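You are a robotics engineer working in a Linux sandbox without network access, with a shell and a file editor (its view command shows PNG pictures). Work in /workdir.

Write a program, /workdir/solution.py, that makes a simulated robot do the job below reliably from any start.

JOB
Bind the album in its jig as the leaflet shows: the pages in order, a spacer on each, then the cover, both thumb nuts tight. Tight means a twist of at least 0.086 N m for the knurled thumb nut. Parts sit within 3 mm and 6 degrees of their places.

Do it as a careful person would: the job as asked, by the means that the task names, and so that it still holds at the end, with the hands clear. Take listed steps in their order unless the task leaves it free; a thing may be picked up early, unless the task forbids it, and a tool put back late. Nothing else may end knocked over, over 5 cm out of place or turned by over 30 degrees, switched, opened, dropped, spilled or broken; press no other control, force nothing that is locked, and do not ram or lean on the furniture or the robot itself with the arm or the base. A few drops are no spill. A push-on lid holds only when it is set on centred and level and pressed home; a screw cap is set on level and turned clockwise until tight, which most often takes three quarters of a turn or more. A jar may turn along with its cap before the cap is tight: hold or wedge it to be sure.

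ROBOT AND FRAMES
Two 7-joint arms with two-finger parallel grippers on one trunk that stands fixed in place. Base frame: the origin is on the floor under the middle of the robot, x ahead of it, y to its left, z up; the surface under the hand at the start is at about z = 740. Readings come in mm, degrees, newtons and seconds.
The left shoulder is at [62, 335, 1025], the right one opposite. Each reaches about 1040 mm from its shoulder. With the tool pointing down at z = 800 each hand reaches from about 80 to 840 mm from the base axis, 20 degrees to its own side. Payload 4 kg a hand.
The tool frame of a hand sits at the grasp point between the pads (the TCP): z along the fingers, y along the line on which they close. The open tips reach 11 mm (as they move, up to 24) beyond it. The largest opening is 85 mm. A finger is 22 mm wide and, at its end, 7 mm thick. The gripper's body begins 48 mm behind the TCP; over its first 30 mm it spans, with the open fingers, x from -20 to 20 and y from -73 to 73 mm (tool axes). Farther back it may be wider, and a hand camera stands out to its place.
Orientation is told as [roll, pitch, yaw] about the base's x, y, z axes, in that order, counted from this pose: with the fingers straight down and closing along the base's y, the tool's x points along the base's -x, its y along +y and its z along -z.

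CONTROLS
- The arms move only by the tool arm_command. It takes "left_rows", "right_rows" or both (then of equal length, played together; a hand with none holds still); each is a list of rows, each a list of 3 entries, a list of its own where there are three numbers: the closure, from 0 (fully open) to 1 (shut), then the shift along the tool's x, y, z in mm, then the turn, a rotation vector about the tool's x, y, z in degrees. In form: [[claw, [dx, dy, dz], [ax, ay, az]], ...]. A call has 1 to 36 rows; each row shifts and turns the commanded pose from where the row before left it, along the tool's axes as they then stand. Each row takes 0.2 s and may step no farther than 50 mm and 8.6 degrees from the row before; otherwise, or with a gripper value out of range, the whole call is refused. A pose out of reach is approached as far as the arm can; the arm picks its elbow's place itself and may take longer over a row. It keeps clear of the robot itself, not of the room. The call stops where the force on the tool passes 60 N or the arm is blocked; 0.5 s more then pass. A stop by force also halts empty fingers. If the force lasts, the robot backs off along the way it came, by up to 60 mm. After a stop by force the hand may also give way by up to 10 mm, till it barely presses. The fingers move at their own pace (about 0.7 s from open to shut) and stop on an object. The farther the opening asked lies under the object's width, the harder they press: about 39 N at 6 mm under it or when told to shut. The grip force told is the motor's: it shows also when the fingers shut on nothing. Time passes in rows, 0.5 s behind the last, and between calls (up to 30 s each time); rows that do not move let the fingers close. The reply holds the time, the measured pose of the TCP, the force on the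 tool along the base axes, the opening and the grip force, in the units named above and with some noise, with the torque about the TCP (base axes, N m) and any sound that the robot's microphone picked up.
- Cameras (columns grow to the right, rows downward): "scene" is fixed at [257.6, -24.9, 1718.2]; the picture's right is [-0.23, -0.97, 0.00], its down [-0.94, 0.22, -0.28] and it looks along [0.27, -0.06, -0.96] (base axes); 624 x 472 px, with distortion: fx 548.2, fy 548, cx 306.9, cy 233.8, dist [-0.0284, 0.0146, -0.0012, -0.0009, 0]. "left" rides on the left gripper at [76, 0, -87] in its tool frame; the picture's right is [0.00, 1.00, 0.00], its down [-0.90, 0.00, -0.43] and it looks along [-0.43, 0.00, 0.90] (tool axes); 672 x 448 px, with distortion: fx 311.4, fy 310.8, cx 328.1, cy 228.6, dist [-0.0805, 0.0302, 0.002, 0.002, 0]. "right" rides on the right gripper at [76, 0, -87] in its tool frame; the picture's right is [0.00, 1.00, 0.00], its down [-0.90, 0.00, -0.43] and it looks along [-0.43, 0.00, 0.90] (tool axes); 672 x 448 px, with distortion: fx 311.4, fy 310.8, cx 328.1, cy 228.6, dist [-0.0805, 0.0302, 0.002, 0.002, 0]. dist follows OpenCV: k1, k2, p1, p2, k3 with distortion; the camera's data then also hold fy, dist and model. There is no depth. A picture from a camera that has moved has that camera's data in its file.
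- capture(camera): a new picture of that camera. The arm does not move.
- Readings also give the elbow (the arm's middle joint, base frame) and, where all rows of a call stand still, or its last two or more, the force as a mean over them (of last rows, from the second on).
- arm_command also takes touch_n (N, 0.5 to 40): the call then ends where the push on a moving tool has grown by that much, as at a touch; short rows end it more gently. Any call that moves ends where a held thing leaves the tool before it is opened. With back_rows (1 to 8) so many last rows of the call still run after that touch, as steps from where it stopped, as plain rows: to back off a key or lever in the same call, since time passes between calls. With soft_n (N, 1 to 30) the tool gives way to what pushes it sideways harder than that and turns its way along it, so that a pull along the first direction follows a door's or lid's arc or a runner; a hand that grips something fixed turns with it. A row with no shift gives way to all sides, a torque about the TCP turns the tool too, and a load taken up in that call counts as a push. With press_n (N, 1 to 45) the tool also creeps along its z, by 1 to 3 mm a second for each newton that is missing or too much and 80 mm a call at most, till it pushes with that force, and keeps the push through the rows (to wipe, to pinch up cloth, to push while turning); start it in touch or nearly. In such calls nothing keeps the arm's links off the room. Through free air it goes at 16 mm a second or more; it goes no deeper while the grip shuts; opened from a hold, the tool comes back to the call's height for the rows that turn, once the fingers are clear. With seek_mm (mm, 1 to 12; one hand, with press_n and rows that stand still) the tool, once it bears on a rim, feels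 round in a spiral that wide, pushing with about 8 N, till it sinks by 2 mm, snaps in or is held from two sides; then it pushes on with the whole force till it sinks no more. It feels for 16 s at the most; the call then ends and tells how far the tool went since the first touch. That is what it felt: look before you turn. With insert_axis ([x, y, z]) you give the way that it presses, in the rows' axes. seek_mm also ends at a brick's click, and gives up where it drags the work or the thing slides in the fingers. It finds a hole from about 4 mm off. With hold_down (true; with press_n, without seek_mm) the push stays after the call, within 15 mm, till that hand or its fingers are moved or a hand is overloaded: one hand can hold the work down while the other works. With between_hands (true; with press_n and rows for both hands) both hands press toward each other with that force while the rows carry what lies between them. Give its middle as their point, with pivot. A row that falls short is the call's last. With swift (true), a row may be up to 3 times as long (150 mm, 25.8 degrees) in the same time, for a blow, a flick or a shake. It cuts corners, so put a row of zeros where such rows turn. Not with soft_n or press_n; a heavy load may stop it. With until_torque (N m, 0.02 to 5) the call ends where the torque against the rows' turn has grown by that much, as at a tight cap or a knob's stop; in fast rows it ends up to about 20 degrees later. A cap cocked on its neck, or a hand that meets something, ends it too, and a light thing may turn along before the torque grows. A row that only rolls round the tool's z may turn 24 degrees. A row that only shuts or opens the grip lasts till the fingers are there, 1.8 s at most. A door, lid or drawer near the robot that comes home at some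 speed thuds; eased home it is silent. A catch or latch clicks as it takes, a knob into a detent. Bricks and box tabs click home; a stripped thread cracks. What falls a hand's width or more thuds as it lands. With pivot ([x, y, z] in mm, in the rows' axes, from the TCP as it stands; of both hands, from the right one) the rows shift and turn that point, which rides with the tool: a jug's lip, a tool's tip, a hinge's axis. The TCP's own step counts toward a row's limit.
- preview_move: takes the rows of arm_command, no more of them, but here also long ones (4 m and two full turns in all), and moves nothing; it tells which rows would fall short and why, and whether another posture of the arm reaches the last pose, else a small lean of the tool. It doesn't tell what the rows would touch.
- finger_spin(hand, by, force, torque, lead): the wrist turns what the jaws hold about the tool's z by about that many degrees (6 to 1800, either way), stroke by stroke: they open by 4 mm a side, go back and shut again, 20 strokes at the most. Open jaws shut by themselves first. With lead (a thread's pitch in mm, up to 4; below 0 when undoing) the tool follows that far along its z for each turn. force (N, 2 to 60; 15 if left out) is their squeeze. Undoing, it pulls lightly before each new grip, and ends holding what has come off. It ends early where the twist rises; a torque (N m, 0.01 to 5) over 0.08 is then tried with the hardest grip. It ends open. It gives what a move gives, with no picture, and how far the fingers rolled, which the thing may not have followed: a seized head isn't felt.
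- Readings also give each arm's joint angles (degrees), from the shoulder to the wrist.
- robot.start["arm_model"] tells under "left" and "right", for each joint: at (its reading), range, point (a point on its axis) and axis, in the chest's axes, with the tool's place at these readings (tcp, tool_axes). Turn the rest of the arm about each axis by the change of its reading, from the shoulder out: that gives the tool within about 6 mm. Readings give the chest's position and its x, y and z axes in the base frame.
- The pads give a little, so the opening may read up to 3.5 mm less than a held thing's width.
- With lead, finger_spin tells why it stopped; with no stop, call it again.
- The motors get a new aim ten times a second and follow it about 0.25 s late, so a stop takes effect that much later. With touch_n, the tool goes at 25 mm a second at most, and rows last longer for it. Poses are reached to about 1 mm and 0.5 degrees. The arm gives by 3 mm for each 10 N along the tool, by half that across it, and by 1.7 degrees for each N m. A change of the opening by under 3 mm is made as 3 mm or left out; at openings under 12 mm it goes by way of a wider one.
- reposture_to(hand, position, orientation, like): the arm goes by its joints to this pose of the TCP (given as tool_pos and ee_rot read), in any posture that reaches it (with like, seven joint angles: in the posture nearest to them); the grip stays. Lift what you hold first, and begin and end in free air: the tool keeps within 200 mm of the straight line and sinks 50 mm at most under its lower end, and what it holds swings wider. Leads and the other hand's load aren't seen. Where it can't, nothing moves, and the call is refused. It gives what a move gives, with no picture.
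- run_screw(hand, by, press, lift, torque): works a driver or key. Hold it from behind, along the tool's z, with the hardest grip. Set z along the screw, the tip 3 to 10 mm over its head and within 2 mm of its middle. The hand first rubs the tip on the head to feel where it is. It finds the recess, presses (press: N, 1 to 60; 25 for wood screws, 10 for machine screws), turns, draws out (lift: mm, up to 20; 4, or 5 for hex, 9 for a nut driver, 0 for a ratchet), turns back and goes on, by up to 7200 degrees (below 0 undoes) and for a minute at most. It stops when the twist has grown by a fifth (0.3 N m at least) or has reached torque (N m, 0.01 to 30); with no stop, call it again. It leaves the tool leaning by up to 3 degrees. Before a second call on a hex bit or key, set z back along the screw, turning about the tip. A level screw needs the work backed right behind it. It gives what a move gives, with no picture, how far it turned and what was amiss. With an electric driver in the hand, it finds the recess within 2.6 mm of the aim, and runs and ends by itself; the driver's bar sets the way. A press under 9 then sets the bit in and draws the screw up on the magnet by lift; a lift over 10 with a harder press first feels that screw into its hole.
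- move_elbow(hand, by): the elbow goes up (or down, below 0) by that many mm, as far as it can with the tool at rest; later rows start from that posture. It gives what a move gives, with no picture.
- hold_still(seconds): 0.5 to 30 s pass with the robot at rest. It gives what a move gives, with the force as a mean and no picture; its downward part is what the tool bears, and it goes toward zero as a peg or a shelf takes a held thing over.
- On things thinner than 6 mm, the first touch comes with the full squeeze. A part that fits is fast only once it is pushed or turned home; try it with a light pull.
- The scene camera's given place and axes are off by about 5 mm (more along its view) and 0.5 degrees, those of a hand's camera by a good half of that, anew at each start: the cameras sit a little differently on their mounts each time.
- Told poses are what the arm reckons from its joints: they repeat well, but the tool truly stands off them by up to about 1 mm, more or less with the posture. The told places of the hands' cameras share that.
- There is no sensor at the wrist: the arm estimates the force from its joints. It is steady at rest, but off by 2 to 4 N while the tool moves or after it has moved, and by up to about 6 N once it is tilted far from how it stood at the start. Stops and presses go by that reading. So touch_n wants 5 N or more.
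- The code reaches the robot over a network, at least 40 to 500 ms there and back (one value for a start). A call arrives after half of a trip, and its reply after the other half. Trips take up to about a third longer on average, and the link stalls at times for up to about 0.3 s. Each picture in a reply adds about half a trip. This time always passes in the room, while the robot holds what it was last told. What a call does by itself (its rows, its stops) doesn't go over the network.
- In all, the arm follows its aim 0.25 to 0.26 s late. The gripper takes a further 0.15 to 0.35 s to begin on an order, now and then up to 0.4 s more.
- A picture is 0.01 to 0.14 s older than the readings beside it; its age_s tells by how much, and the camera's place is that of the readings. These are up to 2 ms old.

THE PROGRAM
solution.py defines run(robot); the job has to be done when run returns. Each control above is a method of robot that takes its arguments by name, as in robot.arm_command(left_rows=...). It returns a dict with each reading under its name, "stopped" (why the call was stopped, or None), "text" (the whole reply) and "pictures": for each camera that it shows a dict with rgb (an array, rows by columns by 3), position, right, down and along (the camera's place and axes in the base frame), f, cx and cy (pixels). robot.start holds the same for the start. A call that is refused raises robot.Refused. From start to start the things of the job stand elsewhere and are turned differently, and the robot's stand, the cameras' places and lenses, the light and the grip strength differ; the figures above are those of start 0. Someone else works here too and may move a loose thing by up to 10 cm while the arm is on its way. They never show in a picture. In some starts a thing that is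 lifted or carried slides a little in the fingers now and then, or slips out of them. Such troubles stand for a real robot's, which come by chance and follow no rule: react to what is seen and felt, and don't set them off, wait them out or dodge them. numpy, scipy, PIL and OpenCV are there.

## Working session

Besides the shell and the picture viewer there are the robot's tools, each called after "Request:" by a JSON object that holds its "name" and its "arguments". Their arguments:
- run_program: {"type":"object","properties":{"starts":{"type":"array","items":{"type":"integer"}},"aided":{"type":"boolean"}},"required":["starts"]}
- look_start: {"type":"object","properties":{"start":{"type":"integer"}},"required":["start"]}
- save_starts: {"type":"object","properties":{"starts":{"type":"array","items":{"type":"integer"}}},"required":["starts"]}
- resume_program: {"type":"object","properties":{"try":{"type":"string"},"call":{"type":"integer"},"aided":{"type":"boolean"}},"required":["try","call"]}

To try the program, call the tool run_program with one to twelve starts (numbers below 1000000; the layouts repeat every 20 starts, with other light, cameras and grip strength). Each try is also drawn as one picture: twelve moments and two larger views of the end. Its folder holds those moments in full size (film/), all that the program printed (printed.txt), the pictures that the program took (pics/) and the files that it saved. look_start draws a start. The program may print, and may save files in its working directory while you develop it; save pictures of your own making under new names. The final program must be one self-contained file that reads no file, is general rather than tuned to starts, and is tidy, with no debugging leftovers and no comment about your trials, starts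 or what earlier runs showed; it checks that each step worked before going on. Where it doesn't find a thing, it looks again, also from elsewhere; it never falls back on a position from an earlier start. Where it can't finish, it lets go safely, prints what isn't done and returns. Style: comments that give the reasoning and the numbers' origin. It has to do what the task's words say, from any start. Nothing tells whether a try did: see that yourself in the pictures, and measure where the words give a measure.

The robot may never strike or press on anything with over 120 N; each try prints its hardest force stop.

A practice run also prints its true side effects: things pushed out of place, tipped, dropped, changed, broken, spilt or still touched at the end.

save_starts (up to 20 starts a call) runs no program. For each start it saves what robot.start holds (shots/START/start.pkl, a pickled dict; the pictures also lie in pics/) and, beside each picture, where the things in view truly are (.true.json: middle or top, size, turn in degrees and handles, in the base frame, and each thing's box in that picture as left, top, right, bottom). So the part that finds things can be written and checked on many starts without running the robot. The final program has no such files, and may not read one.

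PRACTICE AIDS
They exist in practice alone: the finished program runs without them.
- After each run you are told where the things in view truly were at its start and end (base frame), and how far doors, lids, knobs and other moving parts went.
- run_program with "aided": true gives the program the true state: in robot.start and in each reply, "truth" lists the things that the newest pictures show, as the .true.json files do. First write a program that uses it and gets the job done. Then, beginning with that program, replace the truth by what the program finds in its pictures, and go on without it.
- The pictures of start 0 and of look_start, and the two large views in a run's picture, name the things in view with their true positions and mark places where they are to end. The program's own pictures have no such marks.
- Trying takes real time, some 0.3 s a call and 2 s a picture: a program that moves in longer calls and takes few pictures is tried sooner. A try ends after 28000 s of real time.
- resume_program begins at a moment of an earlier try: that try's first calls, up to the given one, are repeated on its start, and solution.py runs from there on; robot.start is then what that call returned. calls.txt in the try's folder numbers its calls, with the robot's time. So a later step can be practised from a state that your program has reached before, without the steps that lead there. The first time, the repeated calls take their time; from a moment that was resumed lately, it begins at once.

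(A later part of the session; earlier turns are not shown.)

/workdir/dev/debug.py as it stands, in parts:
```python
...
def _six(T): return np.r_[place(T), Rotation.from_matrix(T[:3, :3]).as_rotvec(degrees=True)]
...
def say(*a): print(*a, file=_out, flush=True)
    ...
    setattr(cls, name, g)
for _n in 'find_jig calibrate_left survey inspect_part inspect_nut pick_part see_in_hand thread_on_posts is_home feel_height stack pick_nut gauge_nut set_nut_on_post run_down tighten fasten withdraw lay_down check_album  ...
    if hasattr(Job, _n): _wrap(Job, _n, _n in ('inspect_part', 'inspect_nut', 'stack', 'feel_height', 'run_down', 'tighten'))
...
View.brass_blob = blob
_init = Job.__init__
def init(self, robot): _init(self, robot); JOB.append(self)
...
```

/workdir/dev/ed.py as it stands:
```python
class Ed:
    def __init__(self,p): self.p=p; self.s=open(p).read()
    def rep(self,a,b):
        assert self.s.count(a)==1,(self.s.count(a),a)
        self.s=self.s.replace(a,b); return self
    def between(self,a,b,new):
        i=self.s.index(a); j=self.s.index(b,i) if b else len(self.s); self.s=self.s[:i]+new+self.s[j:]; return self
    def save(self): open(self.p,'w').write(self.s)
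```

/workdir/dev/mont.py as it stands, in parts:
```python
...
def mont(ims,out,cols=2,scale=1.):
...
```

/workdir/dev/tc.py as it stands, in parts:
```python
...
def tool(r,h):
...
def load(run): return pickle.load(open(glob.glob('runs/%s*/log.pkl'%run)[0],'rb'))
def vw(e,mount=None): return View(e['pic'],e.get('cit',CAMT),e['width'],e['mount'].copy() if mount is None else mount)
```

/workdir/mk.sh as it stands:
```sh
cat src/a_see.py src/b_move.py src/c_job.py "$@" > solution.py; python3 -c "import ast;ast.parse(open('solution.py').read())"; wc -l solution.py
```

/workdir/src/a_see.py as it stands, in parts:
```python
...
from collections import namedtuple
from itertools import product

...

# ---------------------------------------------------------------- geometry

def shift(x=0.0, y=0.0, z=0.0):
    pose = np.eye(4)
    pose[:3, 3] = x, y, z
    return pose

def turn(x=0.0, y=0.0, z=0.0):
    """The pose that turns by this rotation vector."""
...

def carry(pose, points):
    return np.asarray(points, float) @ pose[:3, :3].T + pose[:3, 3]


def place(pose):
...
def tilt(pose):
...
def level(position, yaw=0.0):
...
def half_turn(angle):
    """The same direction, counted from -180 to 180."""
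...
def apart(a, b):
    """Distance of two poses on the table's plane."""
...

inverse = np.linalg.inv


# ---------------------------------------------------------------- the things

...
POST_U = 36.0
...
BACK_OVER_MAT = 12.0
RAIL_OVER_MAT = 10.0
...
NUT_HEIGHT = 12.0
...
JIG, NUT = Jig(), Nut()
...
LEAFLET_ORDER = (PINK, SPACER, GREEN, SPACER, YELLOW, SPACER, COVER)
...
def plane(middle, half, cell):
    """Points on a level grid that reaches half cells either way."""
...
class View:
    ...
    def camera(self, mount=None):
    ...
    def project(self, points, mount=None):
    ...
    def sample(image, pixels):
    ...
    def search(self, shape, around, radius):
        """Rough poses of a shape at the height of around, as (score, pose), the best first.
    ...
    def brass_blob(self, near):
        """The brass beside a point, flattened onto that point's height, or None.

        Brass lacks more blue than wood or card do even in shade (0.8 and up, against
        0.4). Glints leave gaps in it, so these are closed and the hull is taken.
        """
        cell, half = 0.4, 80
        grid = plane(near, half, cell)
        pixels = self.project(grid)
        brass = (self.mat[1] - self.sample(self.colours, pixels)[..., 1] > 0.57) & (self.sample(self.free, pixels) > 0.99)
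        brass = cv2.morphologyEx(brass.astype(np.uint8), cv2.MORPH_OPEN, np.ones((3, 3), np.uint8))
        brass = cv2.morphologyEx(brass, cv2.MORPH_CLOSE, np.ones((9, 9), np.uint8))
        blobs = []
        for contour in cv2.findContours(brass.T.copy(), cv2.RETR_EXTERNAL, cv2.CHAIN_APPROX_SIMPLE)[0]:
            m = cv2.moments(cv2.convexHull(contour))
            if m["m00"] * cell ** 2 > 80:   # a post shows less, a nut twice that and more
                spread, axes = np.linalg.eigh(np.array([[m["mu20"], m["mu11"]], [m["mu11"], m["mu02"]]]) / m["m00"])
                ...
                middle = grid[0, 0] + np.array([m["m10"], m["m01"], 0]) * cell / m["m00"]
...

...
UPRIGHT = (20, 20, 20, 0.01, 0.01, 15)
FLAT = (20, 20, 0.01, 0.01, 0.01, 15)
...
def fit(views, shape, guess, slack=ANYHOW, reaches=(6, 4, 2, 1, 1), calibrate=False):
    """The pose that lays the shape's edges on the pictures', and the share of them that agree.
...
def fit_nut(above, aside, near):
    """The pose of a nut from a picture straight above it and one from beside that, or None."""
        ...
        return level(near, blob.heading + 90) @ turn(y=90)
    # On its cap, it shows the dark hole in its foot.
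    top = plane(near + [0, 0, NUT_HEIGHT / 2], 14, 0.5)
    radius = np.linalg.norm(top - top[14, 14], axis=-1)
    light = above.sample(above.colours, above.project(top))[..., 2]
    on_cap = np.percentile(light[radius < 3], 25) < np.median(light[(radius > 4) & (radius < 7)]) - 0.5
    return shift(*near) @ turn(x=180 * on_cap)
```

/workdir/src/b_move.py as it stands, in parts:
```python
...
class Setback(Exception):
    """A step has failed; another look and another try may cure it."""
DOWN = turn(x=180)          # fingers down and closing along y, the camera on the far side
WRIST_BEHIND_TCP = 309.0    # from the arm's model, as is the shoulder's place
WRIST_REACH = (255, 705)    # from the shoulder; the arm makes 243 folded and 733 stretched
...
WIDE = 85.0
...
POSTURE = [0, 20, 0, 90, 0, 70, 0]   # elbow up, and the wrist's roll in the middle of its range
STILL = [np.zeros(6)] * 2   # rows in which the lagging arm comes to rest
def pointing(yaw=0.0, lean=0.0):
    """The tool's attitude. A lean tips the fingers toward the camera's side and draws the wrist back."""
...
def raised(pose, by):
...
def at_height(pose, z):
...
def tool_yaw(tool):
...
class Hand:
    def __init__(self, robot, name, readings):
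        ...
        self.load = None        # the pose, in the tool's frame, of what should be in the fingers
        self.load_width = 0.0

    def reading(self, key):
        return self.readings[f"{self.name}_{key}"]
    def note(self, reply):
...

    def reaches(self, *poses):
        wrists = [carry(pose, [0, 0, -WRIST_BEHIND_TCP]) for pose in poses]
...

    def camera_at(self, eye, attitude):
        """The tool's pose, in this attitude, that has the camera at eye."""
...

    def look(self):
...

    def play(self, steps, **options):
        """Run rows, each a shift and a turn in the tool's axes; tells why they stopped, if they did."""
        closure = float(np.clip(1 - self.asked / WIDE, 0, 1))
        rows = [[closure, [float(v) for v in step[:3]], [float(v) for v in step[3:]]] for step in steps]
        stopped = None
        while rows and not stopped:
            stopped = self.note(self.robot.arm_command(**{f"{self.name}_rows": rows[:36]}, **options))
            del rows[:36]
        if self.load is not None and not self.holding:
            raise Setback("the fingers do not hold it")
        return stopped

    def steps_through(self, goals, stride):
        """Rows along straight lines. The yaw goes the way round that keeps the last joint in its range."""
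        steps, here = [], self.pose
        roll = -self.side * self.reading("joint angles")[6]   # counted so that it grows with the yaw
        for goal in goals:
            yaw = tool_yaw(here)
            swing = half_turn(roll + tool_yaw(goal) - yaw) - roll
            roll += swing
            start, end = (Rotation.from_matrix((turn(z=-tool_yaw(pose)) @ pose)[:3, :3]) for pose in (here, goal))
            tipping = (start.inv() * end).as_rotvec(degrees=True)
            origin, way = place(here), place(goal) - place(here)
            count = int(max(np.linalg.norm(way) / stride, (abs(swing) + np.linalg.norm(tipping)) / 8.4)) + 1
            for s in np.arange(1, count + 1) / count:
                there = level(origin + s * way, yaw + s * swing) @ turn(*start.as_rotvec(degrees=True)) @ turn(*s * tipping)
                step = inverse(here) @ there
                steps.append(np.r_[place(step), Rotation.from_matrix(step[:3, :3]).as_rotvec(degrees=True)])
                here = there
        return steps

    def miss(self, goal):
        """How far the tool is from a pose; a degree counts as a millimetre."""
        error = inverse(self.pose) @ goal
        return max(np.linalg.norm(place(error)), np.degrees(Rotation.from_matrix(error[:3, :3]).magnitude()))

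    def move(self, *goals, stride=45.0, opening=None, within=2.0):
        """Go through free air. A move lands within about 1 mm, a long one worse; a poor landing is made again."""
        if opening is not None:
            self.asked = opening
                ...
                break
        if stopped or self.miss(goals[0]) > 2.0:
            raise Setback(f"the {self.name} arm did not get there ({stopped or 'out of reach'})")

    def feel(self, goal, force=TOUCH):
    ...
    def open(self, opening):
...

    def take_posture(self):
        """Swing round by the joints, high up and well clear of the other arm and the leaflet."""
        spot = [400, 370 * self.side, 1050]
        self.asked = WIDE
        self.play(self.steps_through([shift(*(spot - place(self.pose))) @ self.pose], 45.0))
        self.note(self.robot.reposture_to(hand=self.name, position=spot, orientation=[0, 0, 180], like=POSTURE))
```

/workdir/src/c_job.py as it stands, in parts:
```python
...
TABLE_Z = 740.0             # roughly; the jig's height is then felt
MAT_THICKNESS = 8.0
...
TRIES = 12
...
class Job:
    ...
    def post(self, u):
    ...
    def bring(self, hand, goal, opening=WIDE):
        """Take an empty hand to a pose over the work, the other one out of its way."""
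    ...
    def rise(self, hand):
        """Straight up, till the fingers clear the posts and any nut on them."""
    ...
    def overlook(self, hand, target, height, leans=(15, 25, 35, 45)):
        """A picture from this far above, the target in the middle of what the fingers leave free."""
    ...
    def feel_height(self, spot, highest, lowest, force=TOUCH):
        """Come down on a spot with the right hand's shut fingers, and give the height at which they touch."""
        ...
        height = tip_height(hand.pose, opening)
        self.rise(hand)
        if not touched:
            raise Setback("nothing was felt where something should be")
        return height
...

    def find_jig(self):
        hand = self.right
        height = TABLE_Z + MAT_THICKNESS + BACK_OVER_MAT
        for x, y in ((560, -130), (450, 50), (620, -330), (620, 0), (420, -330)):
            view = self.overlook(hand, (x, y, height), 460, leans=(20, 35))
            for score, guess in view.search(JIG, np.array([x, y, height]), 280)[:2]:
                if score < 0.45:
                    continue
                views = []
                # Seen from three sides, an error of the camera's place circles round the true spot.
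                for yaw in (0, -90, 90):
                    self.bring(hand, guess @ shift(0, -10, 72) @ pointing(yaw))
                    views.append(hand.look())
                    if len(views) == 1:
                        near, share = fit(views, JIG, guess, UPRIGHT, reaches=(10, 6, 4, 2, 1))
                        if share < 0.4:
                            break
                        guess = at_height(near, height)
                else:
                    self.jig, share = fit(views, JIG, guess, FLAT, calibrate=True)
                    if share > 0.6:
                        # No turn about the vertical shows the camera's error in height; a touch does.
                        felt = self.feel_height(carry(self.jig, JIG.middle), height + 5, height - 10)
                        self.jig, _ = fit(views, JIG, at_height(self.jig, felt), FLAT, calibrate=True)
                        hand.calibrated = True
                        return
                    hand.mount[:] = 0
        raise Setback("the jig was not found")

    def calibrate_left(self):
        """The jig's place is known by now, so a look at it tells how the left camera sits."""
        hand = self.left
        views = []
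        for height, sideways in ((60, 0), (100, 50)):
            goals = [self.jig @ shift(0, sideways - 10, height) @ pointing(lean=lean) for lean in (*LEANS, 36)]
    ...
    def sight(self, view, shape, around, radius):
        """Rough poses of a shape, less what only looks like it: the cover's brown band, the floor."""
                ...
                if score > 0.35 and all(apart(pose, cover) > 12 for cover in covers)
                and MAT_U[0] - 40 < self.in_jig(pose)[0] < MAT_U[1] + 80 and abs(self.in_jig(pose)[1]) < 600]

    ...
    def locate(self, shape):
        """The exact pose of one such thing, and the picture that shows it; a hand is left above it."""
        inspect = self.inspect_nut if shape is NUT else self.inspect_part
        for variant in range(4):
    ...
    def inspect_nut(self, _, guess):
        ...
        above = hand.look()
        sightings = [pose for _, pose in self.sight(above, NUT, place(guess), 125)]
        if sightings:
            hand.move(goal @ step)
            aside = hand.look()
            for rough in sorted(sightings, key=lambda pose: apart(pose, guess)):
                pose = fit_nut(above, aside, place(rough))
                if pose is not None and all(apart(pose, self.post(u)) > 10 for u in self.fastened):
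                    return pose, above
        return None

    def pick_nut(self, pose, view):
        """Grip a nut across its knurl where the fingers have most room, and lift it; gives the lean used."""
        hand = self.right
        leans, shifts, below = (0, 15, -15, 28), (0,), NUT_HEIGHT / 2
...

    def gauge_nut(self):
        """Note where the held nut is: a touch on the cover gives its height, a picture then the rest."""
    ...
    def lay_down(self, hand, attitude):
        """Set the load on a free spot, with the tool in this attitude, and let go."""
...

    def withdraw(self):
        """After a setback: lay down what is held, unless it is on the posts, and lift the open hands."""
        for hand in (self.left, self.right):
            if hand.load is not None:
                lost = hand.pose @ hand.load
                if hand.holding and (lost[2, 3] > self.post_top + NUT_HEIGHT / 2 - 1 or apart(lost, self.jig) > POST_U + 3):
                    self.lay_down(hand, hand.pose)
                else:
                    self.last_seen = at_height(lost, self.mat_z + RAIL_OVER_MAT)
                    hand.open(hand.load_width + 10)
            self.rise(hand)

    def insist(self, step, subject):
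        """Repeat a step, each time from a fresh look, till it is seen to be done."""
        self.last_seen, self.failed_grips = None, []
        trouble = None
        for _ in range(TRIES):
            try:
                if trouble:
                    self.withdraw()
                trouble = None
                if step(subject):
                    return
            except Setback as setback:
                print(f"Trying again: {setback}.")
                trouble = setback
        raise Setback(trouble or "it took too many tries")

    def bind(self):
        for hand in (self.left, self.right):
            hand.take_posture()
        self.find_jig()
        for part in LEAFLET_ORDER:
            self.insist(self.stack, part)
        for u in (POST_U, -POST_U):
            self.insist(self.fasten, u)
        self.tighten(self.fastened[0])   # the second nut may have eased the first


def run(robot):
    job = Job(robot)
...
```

```bash
cd /workdir && cut -c1-190 runs/019_start9/trace.txt | sed -n 12,150p; cat > dev/nv.py <<'EOF'
import sys; sys.path.insert(0,'/workdir/dev')
from tc import *
L=load(sys.argv[1]); ims=[]
for i,e in enumerate(L):
    if e['by'] not in ('inspect_nut','gauge_nut'): continue
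    v=vw(e); ts=[t for t in e['truth'] or [] if 'nut' in t['name']]
    c=place(v.camera())
    if ts: q=np.array(min(ts,key=lambda t:np.linalg.norm(np.array(t['centre'][:2])-c[:2]))['centre'],float)
    else: q=np.r_[c[:2],754]
    if e['by']=='gauge_nut': q=place(v.tool@e['load'])
    p=v.project(q).astype(int)
    im=cv2.copyMakeBorder(e['pic']['rgb'],99,99,99,99,0)[99+p[1]-35:99+p[1]+35,99+p[0]-35:99+p[0]+35,::-1]
    if im.shape[:2]!=(70,70): continue
    im=cv2.resize(im,None,fx=3,fy=3,interpolation=cv2.INTER_CUBIC); cv2.putText(im,str(i),(3,15),0,.5,(255,255,255)); ims.append(im)
mont(ims,'pics/n.png',cols=8)
EOF
python3 dev/nv.py 019
```

```text
   look 5 right [32, 28, -40, 82, 33, 72, -77]
51 survey  -> None
   look 6 right [-54, 38, -73, 138, 48, 36, 35]
   look 7 right [-49, 44, -69, 126, 47, 42, 40]
   blob [ 305.73 -224.2   753.96] 18.3 13.5 94
   blob [ 307.42 -223.92  753.96] 17.9 15.8 97
   blob [ 305.79 -224.13  749.5 ] 18.8 13.9 94
   blob [ 305.77 -223.87  749.5 ] 18.3 16.2 95
57 inspect_nut (nut [ 305.95 -226.02  753.96    0.      0.      0.  ]) -> ([ 305.79 -224.13  749.57  125.11    4.65 -125.11])
68 pick_nut  -> 0 ['load', '[  6.31   0.    15.82   0.11 -89.9   -0.05]']
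74 lay_down RAISED the right arm did not get there (out of reach)
   stop right stopped in row 9 (right hand): the force on the tool changed by as much as was asked; the  [385.2, -229.9, 774.3] [1.6, 1.1, 2.0] [-0.44, 0.23, 0.23] 17.3
84 lay_down  -> None
85 withdraw  -> None
   look 8 right [-28, 44, -80, 139, 75, 54, -106]
   look 9 right [-11, 45, -76, 133, 73, 56, -113]
   blob [ 396.35 -222.85  760.62] 17.4 12.2 119
   blob [ 396.17 -221.45  760.62] 18.6 12.2 114
   blob [ 396.46 -222.86  757.11] 17.9 12.4 118
   blob [ 396.19 -222.81  757.11] 19.0 12.4 114
88 inspect_nut (nut [ 394.17 -225.15  760.62  126.91   31.61  -97.61]) -> ([ 396.46 -222.86  756.99  111.56   27.92 -111.56])
98 pick_nut  -> 0 ['load', '[ -0.62   0.    16.91  -0.16 -89.9   -0.16]']
110 lay_down  -> None
114 inspect_nut RAISED the right arm did not get there (out of reach)
114 withdraw  -> None
   look 10 right [-56, 56, -90, 138, 62, 55, 15]
   look 11 right [-52, 60, -87, 126, 62, 60, 23]
   blob [ 380.25 -223.4   753.96] 15.5 7.1 101
   blob [ 385.6  -222.2   753.96] 17.4 17.2 -136
   blob [ 386.57 -223.07  738.75] 16.8 7.8 100
   blob [ 386.55 -221.94  738.75] 18.9 18.6 -142
118 inspect_nut (nut [ 305.95 -226.02  753.96    0.      0.      0.  ]) -> None
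   look 12 right [-76, 39, -72, 137, 68, 37, -48]
   look 13 right [-87, 44, -74, 131, 66, 42, -31]
   blob [ 406.99 -435.31  753.96] 18.1 17.2 55
   blob [ 407.25 -434.54  753.96] 18.9 17.1 81
   blob [ 407.04 -435.31  755.96] 17.9 17.0 54
   blob [ 407.26 -435.27  755.96] 18.7 16.9 81
124 inspect_nut (nut [ 405.95 -436.02  753.96    0.      0.      0.  ]) -> ([ 407.03 -435.31  756.08    0.      0.      0.  ])
135 pick_nut  -> -15 ['load', '[ 1.56  0.   21.56 11.87 11.85 89.53]']
145 lay_down  -> None
   look 14 right [-68, 64, -88, 121, 60, 66, 43]
   look 15 right [-61, 66, -85, 109, 60, 70, 48]
   blob [ 384.21 -331.34  759.58] 17.6 11.4 179
   blob [ 386.76 -331.18  759.58] 15.4 11.6 175
   blob [ 384.25 -331.46  753.  ] 18.5 11.8 -178
   blob [ 383.24 -331.04  753.  ] 18.8 11.6 175
148 inspect_nut (nut [ 384.67 -331.21  759.58 -109.7     0.23   -0.11]) -> ([ 384.22 -331.45  755.59   67.97   70.12  -67.97])
158 pick_nut  -> 0 ['load', '[ -0.19   0.    16.61   0.25 -89.9   -0.07]']
169 lay_down  -> None
   look 16 right [-73, 34, -66, 138, 64, 32, -43]
   look 17 right [-86, 40, -69, 131, 62, 37, -27]
   blob [ 382.77 -343.4   753.96] 19.7 17.1 107
   blob [ 382.43 -345.76  753.96] 21.6 16.0 115
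   blob [ 382.05 -340.33  747.88] 20.4 17.7 105
   blob [ 381.69 -340.44  747.88] 22.3 16.5 114
175 inspect_nut (nut [ 405.95 -436.02  753.96    0.      0.      0.  ]) -> ([ 382.01 -340.18  747.57  180.      0.      0.  ])
   look 18 right [-70, 61, -86, 121, 59, 64, 46]
   look 19 right [-62, 65, -83, 109, 59, 69, 50]
   blob [ 382.83 -344.38  747.57] 18.0 17.7 -152
   blob None
180 inspect_nut (nut [ 382.01 -340.18  747.57  180.      0.      0.  ]) -> None
   look 20 right [-96, 65, -91, 127, 59, 71, 65]
182 inspect_nut (nut [ 277.95 -440.02  753.96    0.      0.      0.  ]) -> None
   look 21 right [33, 35, -14, 102, 26, 38, -64]
   look 22 right [26, 31, -13, 112, 26, 32, -59]
   blob [ 562.15 -120.58  753.96] 22.0 4.8 119
   blob None
188 inspect_nut (nut [507.95 -24.02 753.96   0.     0.     0.  ]) -> None
   look 23 right [-119, 54, -89, 138, 68, 53, -14]
196 inspect_nut (nut [ 277.95 -554.02  753.96    0.      0.      0.  ]) -> None
   look 24 right [5, 54, -64, 98, 66, 63, -91]
   look 25 right [-6, 52, -65, 107, 68, 59, -89]
   blob None
   blob None
205 inspect_nut (nut [531.95 -26.02 753.96   0.     0.     0.  ]) -> None
   look 26 right [-70, 38, -114, 116, 47, 75, -57]
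   look 27 right [20, 37, -66, 82, 49, 82, -88]
213 survey  -> None
   look 28 right [-21, 31, -65, 140, 69, 37, -99]
   look 29 right [-5, 35, -62, 134, 67, 43, -108]
   blob [ 385.5  -222.04  753.96] 17.6 17.0 -136
   blob [ 385.64 -222.3   753.96] 19.0 17.1 83
   blob [ 385.47 -222.05  754.63] 17.6 17.0 -137
   blob [ 385.64 -222.04  754.63] 19.0 17.0 83
220 inspect_nut (nut [ 385.95 -222.02  753.96    0.      0.      0.  ]) -> ([ 385.47 -222.05  754.61  180.      0.      0.  ])
230 pick_nut  -> 0 ['load', '[  0.1    0.    19.79 180.    -0.16  -0.16]']
242 lay_down  -> None
247 inspect_nut RAISED the right arm did not get there (out of reach)
248 withdraw  -> None
   look 30 right [-70, 69, -92, 121, 63, 73, 42]
   look 31 right [-62, 71, -90, 108, 64, 76, 46]
   blob [ 382.47 -343.98  753.96] 17.5 17.0 -152
   blob None
253 inspect_nut (nut [ 383.95 -344.02  753.96    0.      0.      0.  ]) -> None
   look 32 right [-96, 73, -98, 126, 62, 80, 61]
255 inspect_nut (nut [ 279.95 -448.02  753.96    0.      0.      0.  ]) -> None
   look 33 right [28, 36, -22, 103, 34, 40, -71]
   look 34 right [20, 32, -22, 112, 34, 33, -65]
   blob [ 562.55 -120.45  753.96] 22.3 4.8 121
   blob None
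262 inspect_nut (nut [505.95 -26.02 753.96   0.     0.     0.  ]) -> None
   look 35 right [-120, 56, -90, 138, 69, 56, -15]
270 inspect_nut (nut [ 277.95 -558.02  753.96    0.      0.      0.  ]) -> None
   look 36 right [-85, 23, -109, 116, 32, 60, -36]
   look 37 right [24, 33, -57, 82, 43, 78, -84]
280 survey  -> None
   look 38 right [7, 30, -50, 131, 59, 37, -103]
   look 39 right [-6, 26, -50, 138, 62, 30, -96]
   blob [ 385.38 -122.54  754.14] 17.6 17.3 46
   blob [ 384.82 -123.51  754.14] 17.5 14.6 156
   blob [ 385.4  -122.53  751.65] 18.0 17.5 -139
   blob [ 384.79 -122.54  751.65] 17.8 14.8 158
287 inspect_nut (nut [ 384.1  -124.02  754.14    0.      0.      0.  ]) -> ([ 385.4  -122.53  751.66  180.      0.      0.  ])
296 pick_nut  -> 0 ['load', '[ -1.     0.    20.04 180.    -0.47  -0.  ]']
309 lay_down  -> None
real s 300.9971797466278
```

View /workdir/pics/n.png

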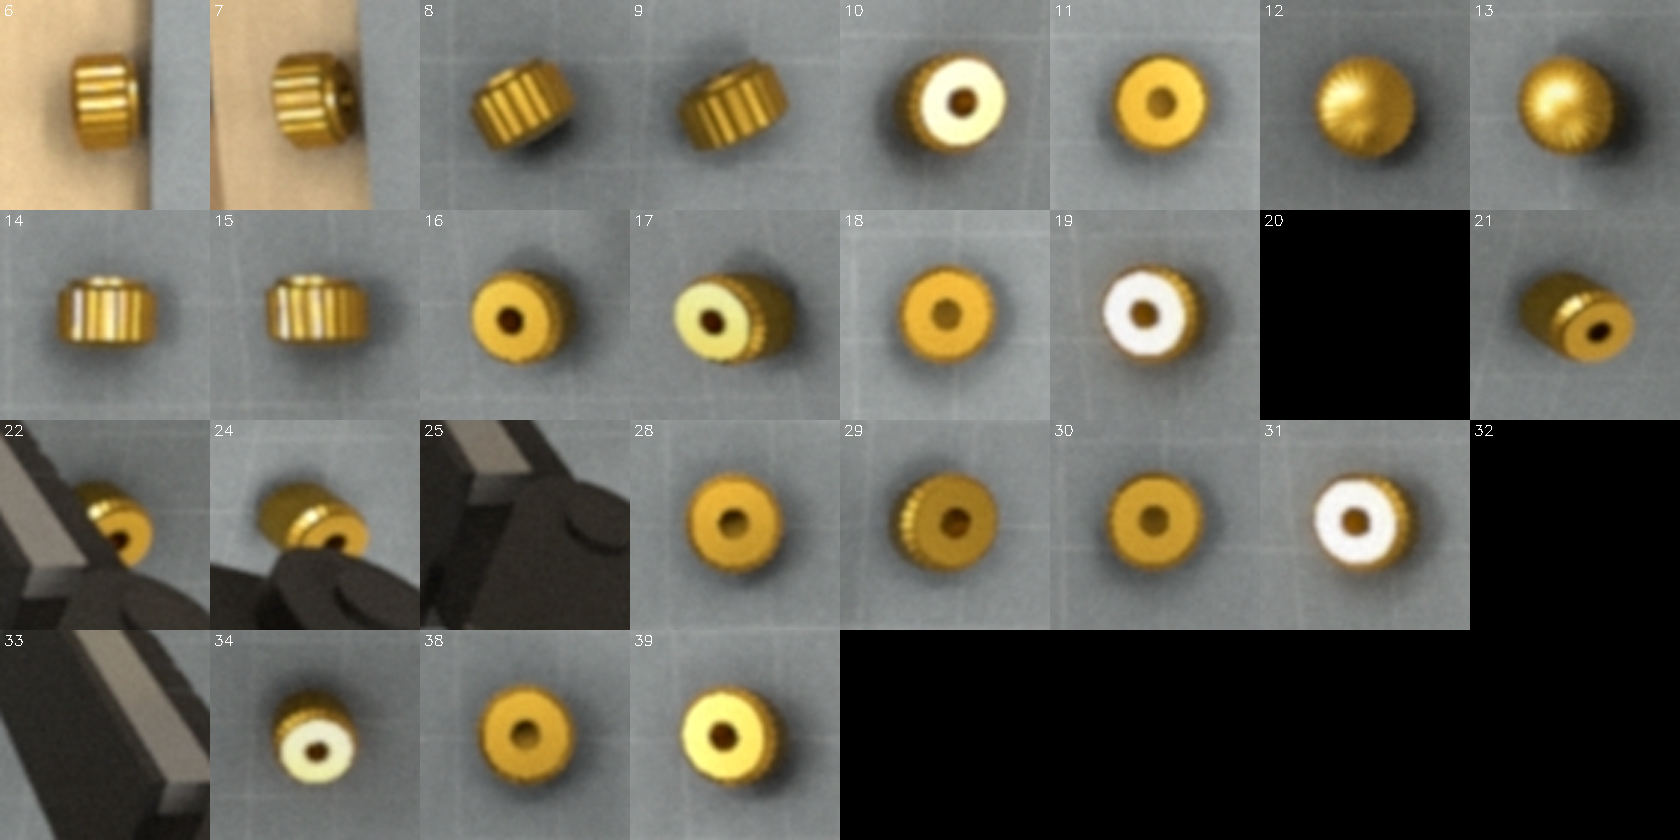

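```bash
cd /workdir && grep -n -E " (6[5-9]|7[0-5]|11[0-5])\.[0-9] s" runs/019_start9/calls.txt; python3 - <<'EOF'
import sys; sys.path.insert(0,'dev')
from ed import Ed
e=Ed('dev/debug.py')
e.rep("_init = Job.__init__","""_move = Hand.move
def move(self, *goals, **k):
    t = self.readings['t']
    try: _move(self, *goals, **k)
    except Setback as e:
        say('   MOVE FAILED', e, 'goal', _six(goals[-1]), 'at', _six(self.pose), 'miss %.1f' % self.miss(goals[-1]), self.reading('joint angles')); raise
Hand.move = move
_init = Job.__init__""").save()
EOF
cat > dev/e12.py <<'EOF'

np.set_printoptions(precision=1, suppress=True, linewidth=200)
def six(T): return np.r_[place(T), Rotation.from_matrix(T[:3, :3]).as_rotvec(degrees=True)]
def run(robot):
    R = dict(robot.start)
    h = Hand(robot, 'right', R); l = Hand(robot, 'left', R)
    l.take_posture(); h.take_posture()
    def go(g, name):
        d = np.linalg.norm(carry(g, [0, 0, -309]) - h.shoulder)
        out = []
        for i in range(3):
            h.play(h.steps_through([g], 45.) + STILL); out.append(round(h.miss(g), 1))
            if h.miss(g) < 1: break
        print(name, 'd %.0f' % d, out, [round(q) for q in h.reading('joint angles')], [round(q) for q in h.reading('elbow')])
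    for x in (360, 330, 315, 300, 285):
        go(shift(x, -335, 800) @ DOWN, 'x%d' % x)
    go(shift(420, -335, 830) @ DOWN, 'out')
    go(shift(300, -224, 830) @ pointing(4), 'nut9')
    go(shift(385, -231, 830) @ pointing(90, 55), 'tip')
    go(h.camera_at(np.array([385, -222, 936]), pointing(0, 11)), 'look0')
    go(h.camera_at(np.array([385, -222, 936]), pointing(90, 11)), 'look90')
    go(h.camera_at(np.array([385, -222, 936]), pointing(-90, 11)), 'look-90')
    go(h.camera_at(np.array([385, -222, 936]), pointing(180, 11)), 'look180')
    go(h.camera_at(np.array([300, -335, 936]), pointing(180, 11)), 'look180n')
    go(h.camera_at(np.array([450, 50, 936]), pointing(180, 11)), 'look180l')
    go(shift(520, -110, 810) @ pointing(150), 'post')
    go(shift(520, -110, 810) @ pointing(0), 'post')
    go(shift(520, -110, 810) @ pointing(-90), 'post')
EOF
sh mk.sh dev/e12.py
```

```text
29:29 66.5 s arm_command
30:30 68.5 s arm_command
31:31 70.8 s arm_command
32:32 71.9 s arm_command
33:33 72.9 s arm_command
34:34 73.7 s arm_command
35:35 74.9 s arm_command
56:56 111.9 s arm_command
57:57 112.7 s arm_command
58:58 113.4 s arm_command
59:59 114.2 s arm_command
1288 solution.py
```

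Request:
{"name": "run_program", "arguments": {"starts": [9], "aided": true}}

```text
start 9: the program ran to its end; ended at 74 s after 28 calls; force stops 0; side effects: none; picture: runs/020_start9/film.png
truly, at the start (base frame, mm): pink album page middle [520.0, -352.0, 760.0], turned -88.0 degrees; spacer strip middle [520.0, 67.0, 759.0], turned -90.0 degrees; green album page middle [520.0, 141.0, 760.0], turned -92.0 degrees; spacer strip middle [520.0, 220.0, 759.0], turned -90.0 degrees; yellow album page middle [520.0, -6.0, 760.0], turned -89.0 degrees; spacer strip middle [520.0, -428.0, 759.0], turned -90.0 degrees; front cover middle [520.0, -255.0, 759.0], turned -91.0 degrees; knurled thumb nut middle [407.0, -436.0, 754.0], turned -164.0 degrees; knurled thumb nut middle [306.0, -225.0, 749.0], turned -86.0 degrees; back cover middle [520.0, -130.0, 771.0], turned -90.0 degrees; album leaflet middle [789.0, -112.0, 873.0], turned -84.0 degrees; album project board middle [480.0, -130.0, 750.0], turned -90.0 degrees
truly, at the end (base frame, mm): pink album page middle [520.0, -352.0, 760.0], turned -88.0 degrees; spacer strip middle [520.0, 67.0, 759.0], turned -90.0 degrees; green album page middle [520.0, 141.0, 760.0], turned -92.0 degrees; spacer strip middle [520.0, 220.0, 759.0], turned -90.0 degrees; yellow album page middle [520.0, -6.0, 760.0], turned -89.0 degrees; spacer strip middle [520.0, -428.0, 759.0], turned -90.0 degrees; front cover middle [520.0, -255.0, 759.0], turned -91.0 degrees; knurled thumb nut middle [407.0, -436.0, 754.0], turned -164.0 degrees; knurled thumb nut middle [306.0, -225.0, 749.0], turned -86.0 degrees; back cover middle [520.0, -130.0, 771.0], turned -90.0 degrees; album project board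 middle [480.0, -130.0, 750.0], turned -90.0 degrees; album leaflet middle [789.0, -112.0, 873.0], turned -84.0 degrees
x360 d 310 [np.float64(1.0), np.float64(0.8)] [-6, 27, -6, 132, 7, 21, -6] [246, -354, 1401]
x330 d 281 [np.float64(0.7)] [-5, 24, -5, 137, 8, 18, -6] [232, -349, 1408]
x315 d 267 [np.float64(0.6)] [-6, 24, -5, 140, 7, 17, -6] [226, -352, 1411]
x300 d 252 [np.float64(0.6)] [-6, 23, -5, 143, 7, 15, -6] [221, -352, 1413]
x285 d 238 [np.float64(0.9)] [-13, 23, -14, 145, 22, 14, -21] [216, -371, 1414]
out d 376 [np.float64(1.5), np.float64(0.5)] [-17, 28, -21, 120, 17, 35, -16] [248, -392, 1396]
nut9 d 286 [np.float64(0.6)] [5, 20, -22, 136, 16, 26, -36] [200, -323, 1422]
tip d 356 [np.float64(76.1), np.float64(75.6), np.float64(75.2)] [-31, 35, -71, 145, 81, 35, -80] [258, -460, 1373]
look0 d 261 [np.float64(0.4)] [-22, 32, -67, 141, 71, 39, -102] [261, -420, 1384]
look90 d 342 [np.float64(0.5)] [-51, 64, -89, 125, 64, 64, 21] [285, -629, 1217]
look-90 d 414 [np.float64(0.9)] [5, 38, -44, 112, 42, 56, -163] [315, -316, 1359]
look180 d 469 [np.float64(1.1), np.float64(0.6)] [-27, 76, -94, 101, 66, 94, 105] [417, -527, 1129]
look180n d 374 [np.float64(0.4)] [-47, 76, -98, 119, 63, 93, 107] [329, -635, 1134]
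look180l d 645 [np.float64(1.9), np.float64(0.6)] [13, 78, -86, 57, 67, 96, 109] [462, -247, 1117]
post d 519 [np.float64(1.5), np.float64(0.9)] [-11, 74, -83, 90, 74, 83, 73] [453, -415, 1151]
post d 519 [np.float64(0.5)] [-7, 60, -63, 90, 57, 67, -69] [419, -383, 1238]
post d 519 [np.float64(0.5)] [0, 51, -44, 90, 41, 56, -148] [384, -334, 1293]
```

```bash
cd /workdir && python3 - <<'EOF'
import sys; sys.path.insert(0,'dev')
from ed import Ed
e=Ed('src/a_see.py')
e.rep('''        0.4). Glints leave gaps in it, so these are closed and the hull is taken.
''','''        0.4). Where it mirrors a lamp it is white; other gaps are closed by taking the hull.
''')
e.rep('''        brass = (self.mat[1] - self.sample(self.colours, pixels)[..., 1] > 0.57) & (self.sample(self.free, pixels) > 0.99)
''','''        _, blue, light = np.moveaxis(self.sample(self.colours, pixels) - self.mat, -1, 0)
        glint = (light > 0.4) & (self.sample(self.rgb, pixels)[..., 1] > 225)
        brass = ((blue < -0.57) | glint) & (self.sample(self.free, pixels) > 0.99)
''')
e.between("    # On its cap, it shows",None,'''    # On its cap, it shows the dark hole in its foot.
    top = plane(near + [0, 0, NUT_HEIGHT / 2], 14, 0.5)
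    radius = np.linalg.norm(top - top[14, 14], axis=-1)
    light = np.mean([view.sample(view.colours, view.project(top))[..., 2] for view in (above, aside)], 0)
    on_cap = np.median(light[radius < 2]) < np.median(light[(radius > 4) & (radius < 6.5)]) - 0.25
    return shift(*near) @ turn(x=180 * on_cap)
''')
e.save()
EOF
cat > dev/t7.py <<'EOF'
import sys; sys.path.insert(0,'/workdir/dev')
from tc import *
for run in sys.argv[1:]:
  L=load(run)
  for i,e in enumerate(L[:-1]):
    if e['by']!='inspect_nut' or L[i+1]['by']!='inspect_nut' or abs(np.linalg.norm(place(e['tool'])-place(L[i+1]['tool']))-70)>3: continue
    a,b=vw(e),vw(L[i+1]); c=place(a.camera())
    ts=[t for t in e['truth'] or [] if 'nut' in t['name']]
    t=min(ts,key=lambda t:np.linalg.norm(np.array(t['centre'][:2])-c[:2])) if ts else None
    q=np.array(t['centre'],float)+[2,1,-2] if t else np.r_[c[:2],754]
    p=fit_nut(a,b,q)
    if p is None: print(i,None,t and t['centre']); continue
    near=place(p); top = plane(near + [0, 0, NUT_HEIGHT / 2], 14, 0.5); radius = np.linalg.norm(top - top[14, 14], axis=-1)
    ls=[v.sample(v.colours, v.project(top))[..., 2] for v in (a,b)]
    bl=a.brass_blob(near)
    print(i,near,round(tilt(p)),'off %.0f'%np.linalg.norm(near[:2]-c[:2]),t and (t['centre'],t['tilt']),'%.1f %.1f'%(bl.length,bl.width),[round(float(np.median(l[radius<2])-np.median(l[(radius>4)&(radius<6.5)])),2) for l in ls])
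EOF
python3 dev/t7.py 019
```

```text
6 [ 305.77 -224.11  749.57] 90 off 3 ([306.0, -225.0, 749.0], 90) 18.8 13.9 [0.37, 0.17]
7 None [306.0, -225.0, 749.0]
8 [ 396.47 -222.86  757.05] 90 off 4 ([396.0, -224.0, 757.0], 89) 17.9 12.4 [0.24, 0.25]
10 [ 385.6  -222.43  753.88] 90 off 81 ([385.0, -223.0, 754.0], 180) 19.3 15.7 [-1.3, -0.67]
12 [ 407.01 -435.31  756.01] 0 off 2 ([407.0, -436.0, 754.0], 0) 18.0 17.0 [0.12, 0.3]
14 [ 384.18 -331.39  755.48] 90 off 2 ([384.0, -332.0, 757.0], 89) 18.2 11.5 [0.3, 0.09]
16 [ 382.48 -342.    751.16] 180 off 93 ([383.0, -345.0, 754.0], 180) 20.0 17.5 [-1.55, -1.63]
18 [ 382.72 -344.27  753.43] 180 off 5 ([383.0, -345.0, 754.0], 180) 17.5 17.0 [-0.65, -1.12]
21 None [385.0, -223.0, 754.0]
24 None [385.0, -223.0, 754.0]
28 [ 385.49 -222.06  754.57] 180 off 3 ([385.0, -223.0, 754.0], 180) 17.6 16.9 [-0.76, -0.73]
30 [ 382.52 -343.96  753.51] 180 off 2 ([383.0, -345.0, 754.0], 180) 17.4 17.1 [-0.73, -1.09]
33 None [385.0, -123.0, 754.0]
38 [ 385.36 -122.5   755.09] 180 off 3 ([385.0, -123.0, 754.0], 180) 17.6 17.2 [-0.75, -1.56]
```

```bash
cd /workdir && python3 - <<'EOF'
import sys; sys.path.insert(0,'dev')
from ed import Ed
e=Ed('src/b_move.py')
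e.rep('''        self.load_width = 0.0
''','''        self.load_width = 0.0
        self.astray = True      # the arm's posture is unknown, or has just failed to give a pose
''')
e.between("    def play(","    def miss(",'''    def play(self, steps, **options):
        """Run rows, each a shift and a turn in the tool's axes; tells why they stopped, if they did."""
        closure = float(np.clip(1 - self.asked / WIDE, 0, 1))
        rows = [[closure, [float(v) for v in step[:3]], [float(v) for v in step[3:]]] for step in steps]
        stopped = None
        while rows and not stopped:
            stopped = self.note(self.robot.arm_command(**{f"{self.name}_rows": rows[:36]}, **options))
            del rows[:36]
        if self.load is not None and not self.holding:
            raise Setback("the fingers do not hold it")
        return stopped

    def path(self, goals, stride):
        """Poses a row apart on straight lines. The yaw goes the way round that keeps the last joint in range."""
        poses = [self.pose]
        roll = -self.side * self.reading("joint angles")[6]   # counted so that it grows with the yaw
        for goal in goals:
            here = poses[-1]
            yaw = tool_yaw(here)
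            swing = half_turn(roll + tool_yaw(goal) - yaw) - roll
            roll += swing
            start, end = (turn(z=-tool_yaw(pose)) @ shift(*-place(pose)) @ pose for pose in (here, goal))
            tipping, way = step_between(start, end)[3:], place(goal) - place(here)
            count = int(max(np.linalg.norm(way) / stride, (abs(swing) + np.linalg.norm(tipping)) / 8.4)) + 1
            poses += [level(place(here) + s * way, yaw + s * swing) @ start @ turn(*s * tipping)
                      for s in np.arange(1, count + 1) / count]
        return poses

    def steps_through(self, goals, stride):
        """Rows along the path; where that is too near the shoulder for the folded arm, over the top."""
        poses = self.path(goals, stride)
        wrists = np.array([self.wrist(pose) for pose in poses])
        room = (WRIST_REACH[0] - 5) ** 2 - (wrists[:, :2] ** 2).sum(1)
        lift = np.max((np.sqrt(np.abs(room)) - wrists[:, 2]) * (room > wrists[:, 2] ** 2))
        if lift > 10:
            poses = self.path([*(raised(pose, lift) for pose in (self.pose, *goals)), goals[-1]], stride)
        return [step_between(a, b) for a, b in zip(poses, poses[1:])]

''')
e.rep('''        error = inverse(self.pose) @ goal
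        return max(np.linalg.norm(place(error)), np.degrees(Rotation.from_matrix(error[:3, :3]).magnitude()))
''','''        return np.linalg.norm(step_between(self.pose, goal).reshape(2, 3), axis=1).max()
''')
e.between("    def reaches(","    def camera_at",'''    def wrist(self, pose):
        """Where the wrist is, from the shoulder, with the tool at this pose."""
        return carry(pose, [0, 0, -WRIST_BEHIND_TCP]) - self.shoulder

    def reaches(self, *poses):
        return all(WRIST_REACH[0] < np.linalg.norm(self.wrist(pose)) < WRIST_REACH[1] for pose in poses)

''')
e.rep('''        if stopped or self.miss(goals[0]) > 2.0:
''','''        if stopped or self.miss(goals[0]) > 2.0:
            self.astray = True
''')
e.between("    def take_posture",None,'''    def take_posture(self):
        """Swing round by the joints, high up and well clear of the other arm and the leaflet."""
        spot = [400, 370 * self.side, 1050]
        self.play(self.steps_through([raised(self.pose, 40), shift(*(spot - place(self.pose))) @ self.pose], 45.0))
        self.note(self.robot.reposture_to(hand=self.name, position=spot, orientation=[0, 0, 180], like=POSTURE))
        self.astray = False
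''')
e.save()
e=Ed('src/a_see.py')
e.rep('''def carry(pose, points):''','''def step_between(a, b):
    """The three shifts and three turns that lead from one pose to the other."""
    step = inverse(a) @ b
    return np.r_[place(step), Rotation.from_matrix(step[:3, :3]).as_rotvec(degrees=True)]


def carry(pose, points):''')
e.rep('''inverse = np.linalg.inv


''','')
e.rep('''# ---------------------------------------------------------------- geometry

''','''# ---------------------------------------------------------------- geometry

inverse = np.linalg.inv


''')
e.save()
e=Ed('src/c_job.py')
e.rep("MAT_U[0] - 40 <","MAT_U[0] - 30 <")
e.between('''        sightings = [pose for _, pose in self.sight(above, NUT''',"    def pick_nut",'''        hand.move(goal @ step)
        aside = hand.look()
        sightings = [pose for _, pose in self.sight(above, NUT, place(guess), 125)]
        # The guess itself comes first: a glint may hide a nut from the rough search.
        for rough in [guess, *sorted(sightings, key=lambda pose: apart(pose, guess))]:
            pose = fit_nut(above, aside, place(rough))
            if pose is not None and all(apart(pose, self.post(u)) > 10 for u in self.fastened):
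                return pose, above
        return None

''')
e.between("    def find_jig","    def calibrate_left",'''    def find_jig(self):
        """Find the posts, and with them how the right camera sits on its hand."""
        hand = self.right
        height = TABLE_Z + MAT_THICKNESS + BACK_OVER_MAT
        for x, y in ((560, -130), (450, 50), (620, -330), (620, 0), (420, -330)):
            hand.mount[:] = 0
            view = self.overlook(hand, (x, y, height), 460, leans=(20, 35))
            for score, guess in view.search(JIG, np.array([x, y, height]), 280)[:2]:
                if score > 0.45 and self.measure_jig(guess):
                    return True
        raise Setback("the jig was not found")

    def measure_jig(self, guess):
        hand, views = self.right, []
        # Seen from three sides, an error of the camera's place circles round the true spot.
        for yaw in (0, -90, 90):
            self.bring(hand, guess @ shift(0, -10, 72) @ pointing(yaw))
            views.append(hand.look())
            if len(views) == 1:
                near, share = fit(views, JIG, guess, UPRIGHT, reaches=(10, 6, 4, 2, 1))
                if share < 0.4:
                    return False
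                guess = at_height(near, guess[2, 3])
        pose, share = fit(views, JIG, guess, FLAT, calibrate=True)
        if share < 0.6:
            return False
        # No turn about the vertical shows the camera's error in height; a touch does.
        self.jig = pose
        felt = self.feel_height(carry(pose, JIG.middle), pose[2, 3] + 5, pose[2, 3] - 10)
        self.jig, _ = fit(views, JIG, at_height(pose, felt), FLAT, calibrate=True)
        hand.calibrated = True
        return True

''')
e.between("    def withdraw",None,'''    def withdraw(self):
        """Make ready for a new try: hands up, arms in a good posture, and what is held laid down."""
        for hand in (self.left, self.right):
            if hand.load is not None:
                load = hand.pose @ hand.load
                on_posts = load[2, 3] < self.post_top + 3 and min(apart(load, self.post(u)) for u in (-POST_U, 0, POST_U)) < 2
                if on_posts or not hand.holding:
                    self.last_seen = at_height(load, self.mat_z + RAIL_OVER_MAT)
                    hand.open(hand.load_width + 10)
            if hand.astray:
                hand.take_posture()
            if hand.load is not None:
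                self.lay_down(hand, hand.pose)
            if self.jig is not None:
                self.rise(hand)

    def insist(self, step, *subject):
        """Repeat a step, each time from a fresh look, till it is seen to be done."""
        self.last_seen, self.failed_grips = None, []
        for _ in range(TRIES):
            try:
                self.withdraw()
                if step(*subject):
                    return
            except (Setback, self.robot.Refused) as setback:
                print(f"Trying again: {setback}.")
        raise Setback("a step failed too often")

    def bind(self):
        self.insist(self.find_jig)
        for part in LEAFLET_ORDER:
            self.insist(self.stack, part)
        for u in (POST_U, -POST_U):
            self.insist(self.fasten, u)
        self.insist(self.tighten, self.fastened[0])   # the second nut may have eased the first

    def leave(self):
        """Let go of everything and lift both hands clear, whatever has gone before."""
        with suppress(Setback, self.robot.Refused):
            self.withdraw()
        for hand in (self.left, self.right):
            with suppress(Setback, self.robot.Refused):
                hand.open(hand.reading("width") + 10)
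                hand.move(at_height(hand.pose, max(hand.pose[2, 3], TABLE_Z + 220)))


def run(robot):
    job = Job(robot)
    try:
        job.bind()
        print("The album is bound.")
    except Setback as reason:
        undone = [part.name for part in LEAFLET_ORDER[len(job.stacked):]] + ["thumb nut"] * (2 - len(job.fastened))
        print(f"Stopped, as {reason}. Not done: {', '.join(undone) or 'the last check of the first nut'}.")
    finally:
        job.leave()
''')
e.rep('''                self.rise(hand)
                return
        raise Setback("the nut does not come tight")''','''                self.rise(hand)
                return True
        raise Setback("the nut does not come tight")''')
e.save()
e=Ed('src/a_see.py'); e.rep("from itertools","from contextlib import suppress\nfrom itertools"); e.save()
e=Ed('dev/debug.py'); e.rep(" fasten withdraw "," fasten ").save()
EOF
sh mk.sh dev/debug.py
```

```text
1355 solution.py
```

Request:
{"name": "run_program", "arguments": {"starts": [109,106], "aided": true}}

```text
start 109: the program ran to its end; ended at 817 s after 435 calls; force stops 0; side effects: none; picture: runs/021_start109/film.png
truly, at the start (base frame, mm): pink album page middle [520.0, -352.0, 760.0], turned -88.0 degrees; spacer strip middle [520.0, 67.0, 759.0], turned -90.0 degrees; green album page middle [520.0, 141.0, 760.0], turned -92.0 degrees; spacer strip middle [520.0, 220.0, 759.0], turned -90.0 degrees; yellow album page middle [520.0, -6.0, 760.0], turned -89.0 degrees; spacer strip middle [520.0, -428.0, 759.0], turned -90.0 degrees; front cover middle [520.0, -255.0, 759.0], turned -91.0 degrees; knurled thumb nut middle [407.0, -436.0, 754.0], turned -164.0 degrees; knurled thumb nut middle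 [305.0, -225.0, 749.0], turned -86.0 degrees; album project board middle [480.0, -130.0, 750.0], turned -90.0 degrees; back cover middle [520.0, -130.0, 771.0], turned -90.0 degrees
truly, at the end (base frame, mm): pink album page middle [521.0, -134.0, 762.0], turned -89.0 degrees; spacer strip middle [520.0, -111.0, 763.0], turned -90.0 degrees; green album page middle [520.0, -133.0, 767.0], turned -90.0 degrees; spacer strip middle [520.0, -111.0, 773.0], turned -90.0 degrees; yellow album page middle [521.0, -133.0, 772.0], turned -89.0 degrees; spacer strip middle [520.0, -111.0, 768.0], turned -90.0 degrees; front cover middle [520.0, -129.0, 776.0], turned -89.0 degrees; knurled thumb nut middle [484.0, -111.0, 784.0], turned -74.0 degrees; knurled thumb nut middle [556.0, -111.0, 784.0], turned -12.0 degrees; back cover middle [520.0, -130.0, 771.0], turned -90.0 degrees; album project board middle [480.0, -130.0, 750.0], turned -90.0 degrees; album leaflet middle [789.0, -112.0, 873.0], turned -84.0 degrees
Trying again: the right arm did not get there (out of reach).
Trying again: the fingers do not hold it.
Trying again: the fingers do not hold it.
The album is bound.

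start 106: the program ran to its end; ended at 832 s after 498 calls; force stops 0; side effects: none; picture: runs/021_start106/film.png
truly, at the start (base frame, mm): pink album page middle [670.0, -302.0, 760.0], turned -88.0 degrees; spacer strip middle [670.0, 117.0, 759.0], turned -90.0 degrees; green album page middle [670.0, 191.0, 760.0], turned -92.0 degrees; spacer strip middle [670.0, 270.0, 759.0], turned -90.0 degrees; yellow album page middle [670.0, 44.0, 760.0], turned -89.0 degrees; spacer strip middle [670.0, -378.0, 759.0], turned -90.0 degrees; front cover middle [670.0, -205.0, 759.0], turned -91.0 degrees; knurled thumb nut middle [583.0, 78.0, 754.0], turned -156.0 degrees; knurled thumb nut middle [501.0, -237.0, 754.0], turned -41.0 degrees; album project board middle [630.0, -80.0, 750.0], turned -90.0 degrees; back cover middle [670.0, -80.0, 771.0], turned -90.0 degrees
truly, at the end (base frame, mm): pink album page middle [671.0, -83.0, 762.0], turned -90.0 degrees; spacer strip middle [671.0, -60.0, 763.0], turned -90.0 degrees; green album page middle [671.0, -83.0, 767.0], turned -90.0 degrees; spacer strip middle [670.0, -60.0, 773.0], turned -90.0 degrees; yellow album page middle [671.0, -83.0, 772.0], turned -90.0 degrees; spacer strip middle [671.0, -60.0, 768.0], turned -90.0 degrees; front cover middle [670.0, -79.0, 776.0], turned -90.0 degrees; knurled thumb nut middle [707.0, -60.0, 788.0], turned 83.0 degrees; knurled thumb nut middle [501.0, -237.0, 754.0], turned -41.0 degrees; back cover middle [671.0, -79.0, 771.0], turned -90.0 degrees; album project board middle [630.0, -80.0, 750.0], turned -90.0 degrees; album leaflet middle [930.0, 15.0, 873.0], turned -95.0 degrees
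Trying again: nothing was felt where something should be.
Trying again: nothing was felt where something should be.
Trying again: nothing was felt where something should be.
Trying again: nothing was felt where something should be.
Trying again: nothing was felt where something should be.
Trying again: nothing was felt where something should be.
Trying again: nothing was felt where something should be.
Trying again: nothing was felt where something should be.
Trying again: nothing was felt where something should be.
Trying again: nothing was felt where something should be.
Trying again: nothing was felt where something should be.
Trying again: the fingers do not hold it.
Trying again: the fingers do not hold it.
Trying again: the fingers do not hold it.
Trying again: the fingers do not hold it.
Trying again: the fingers do not hold it.
Trying again: the fingers do not hold it.
Trying again: the fingers do not hold it.
Trying again: the fingers do not hold it.
Trying again: the fingers do not hold it.
Trying again: the fingers do not hold it.
Trying again: the fingers do not hold it.
Stopped, as a step failed too often. Not done: thumb nut, thumb nut.
```

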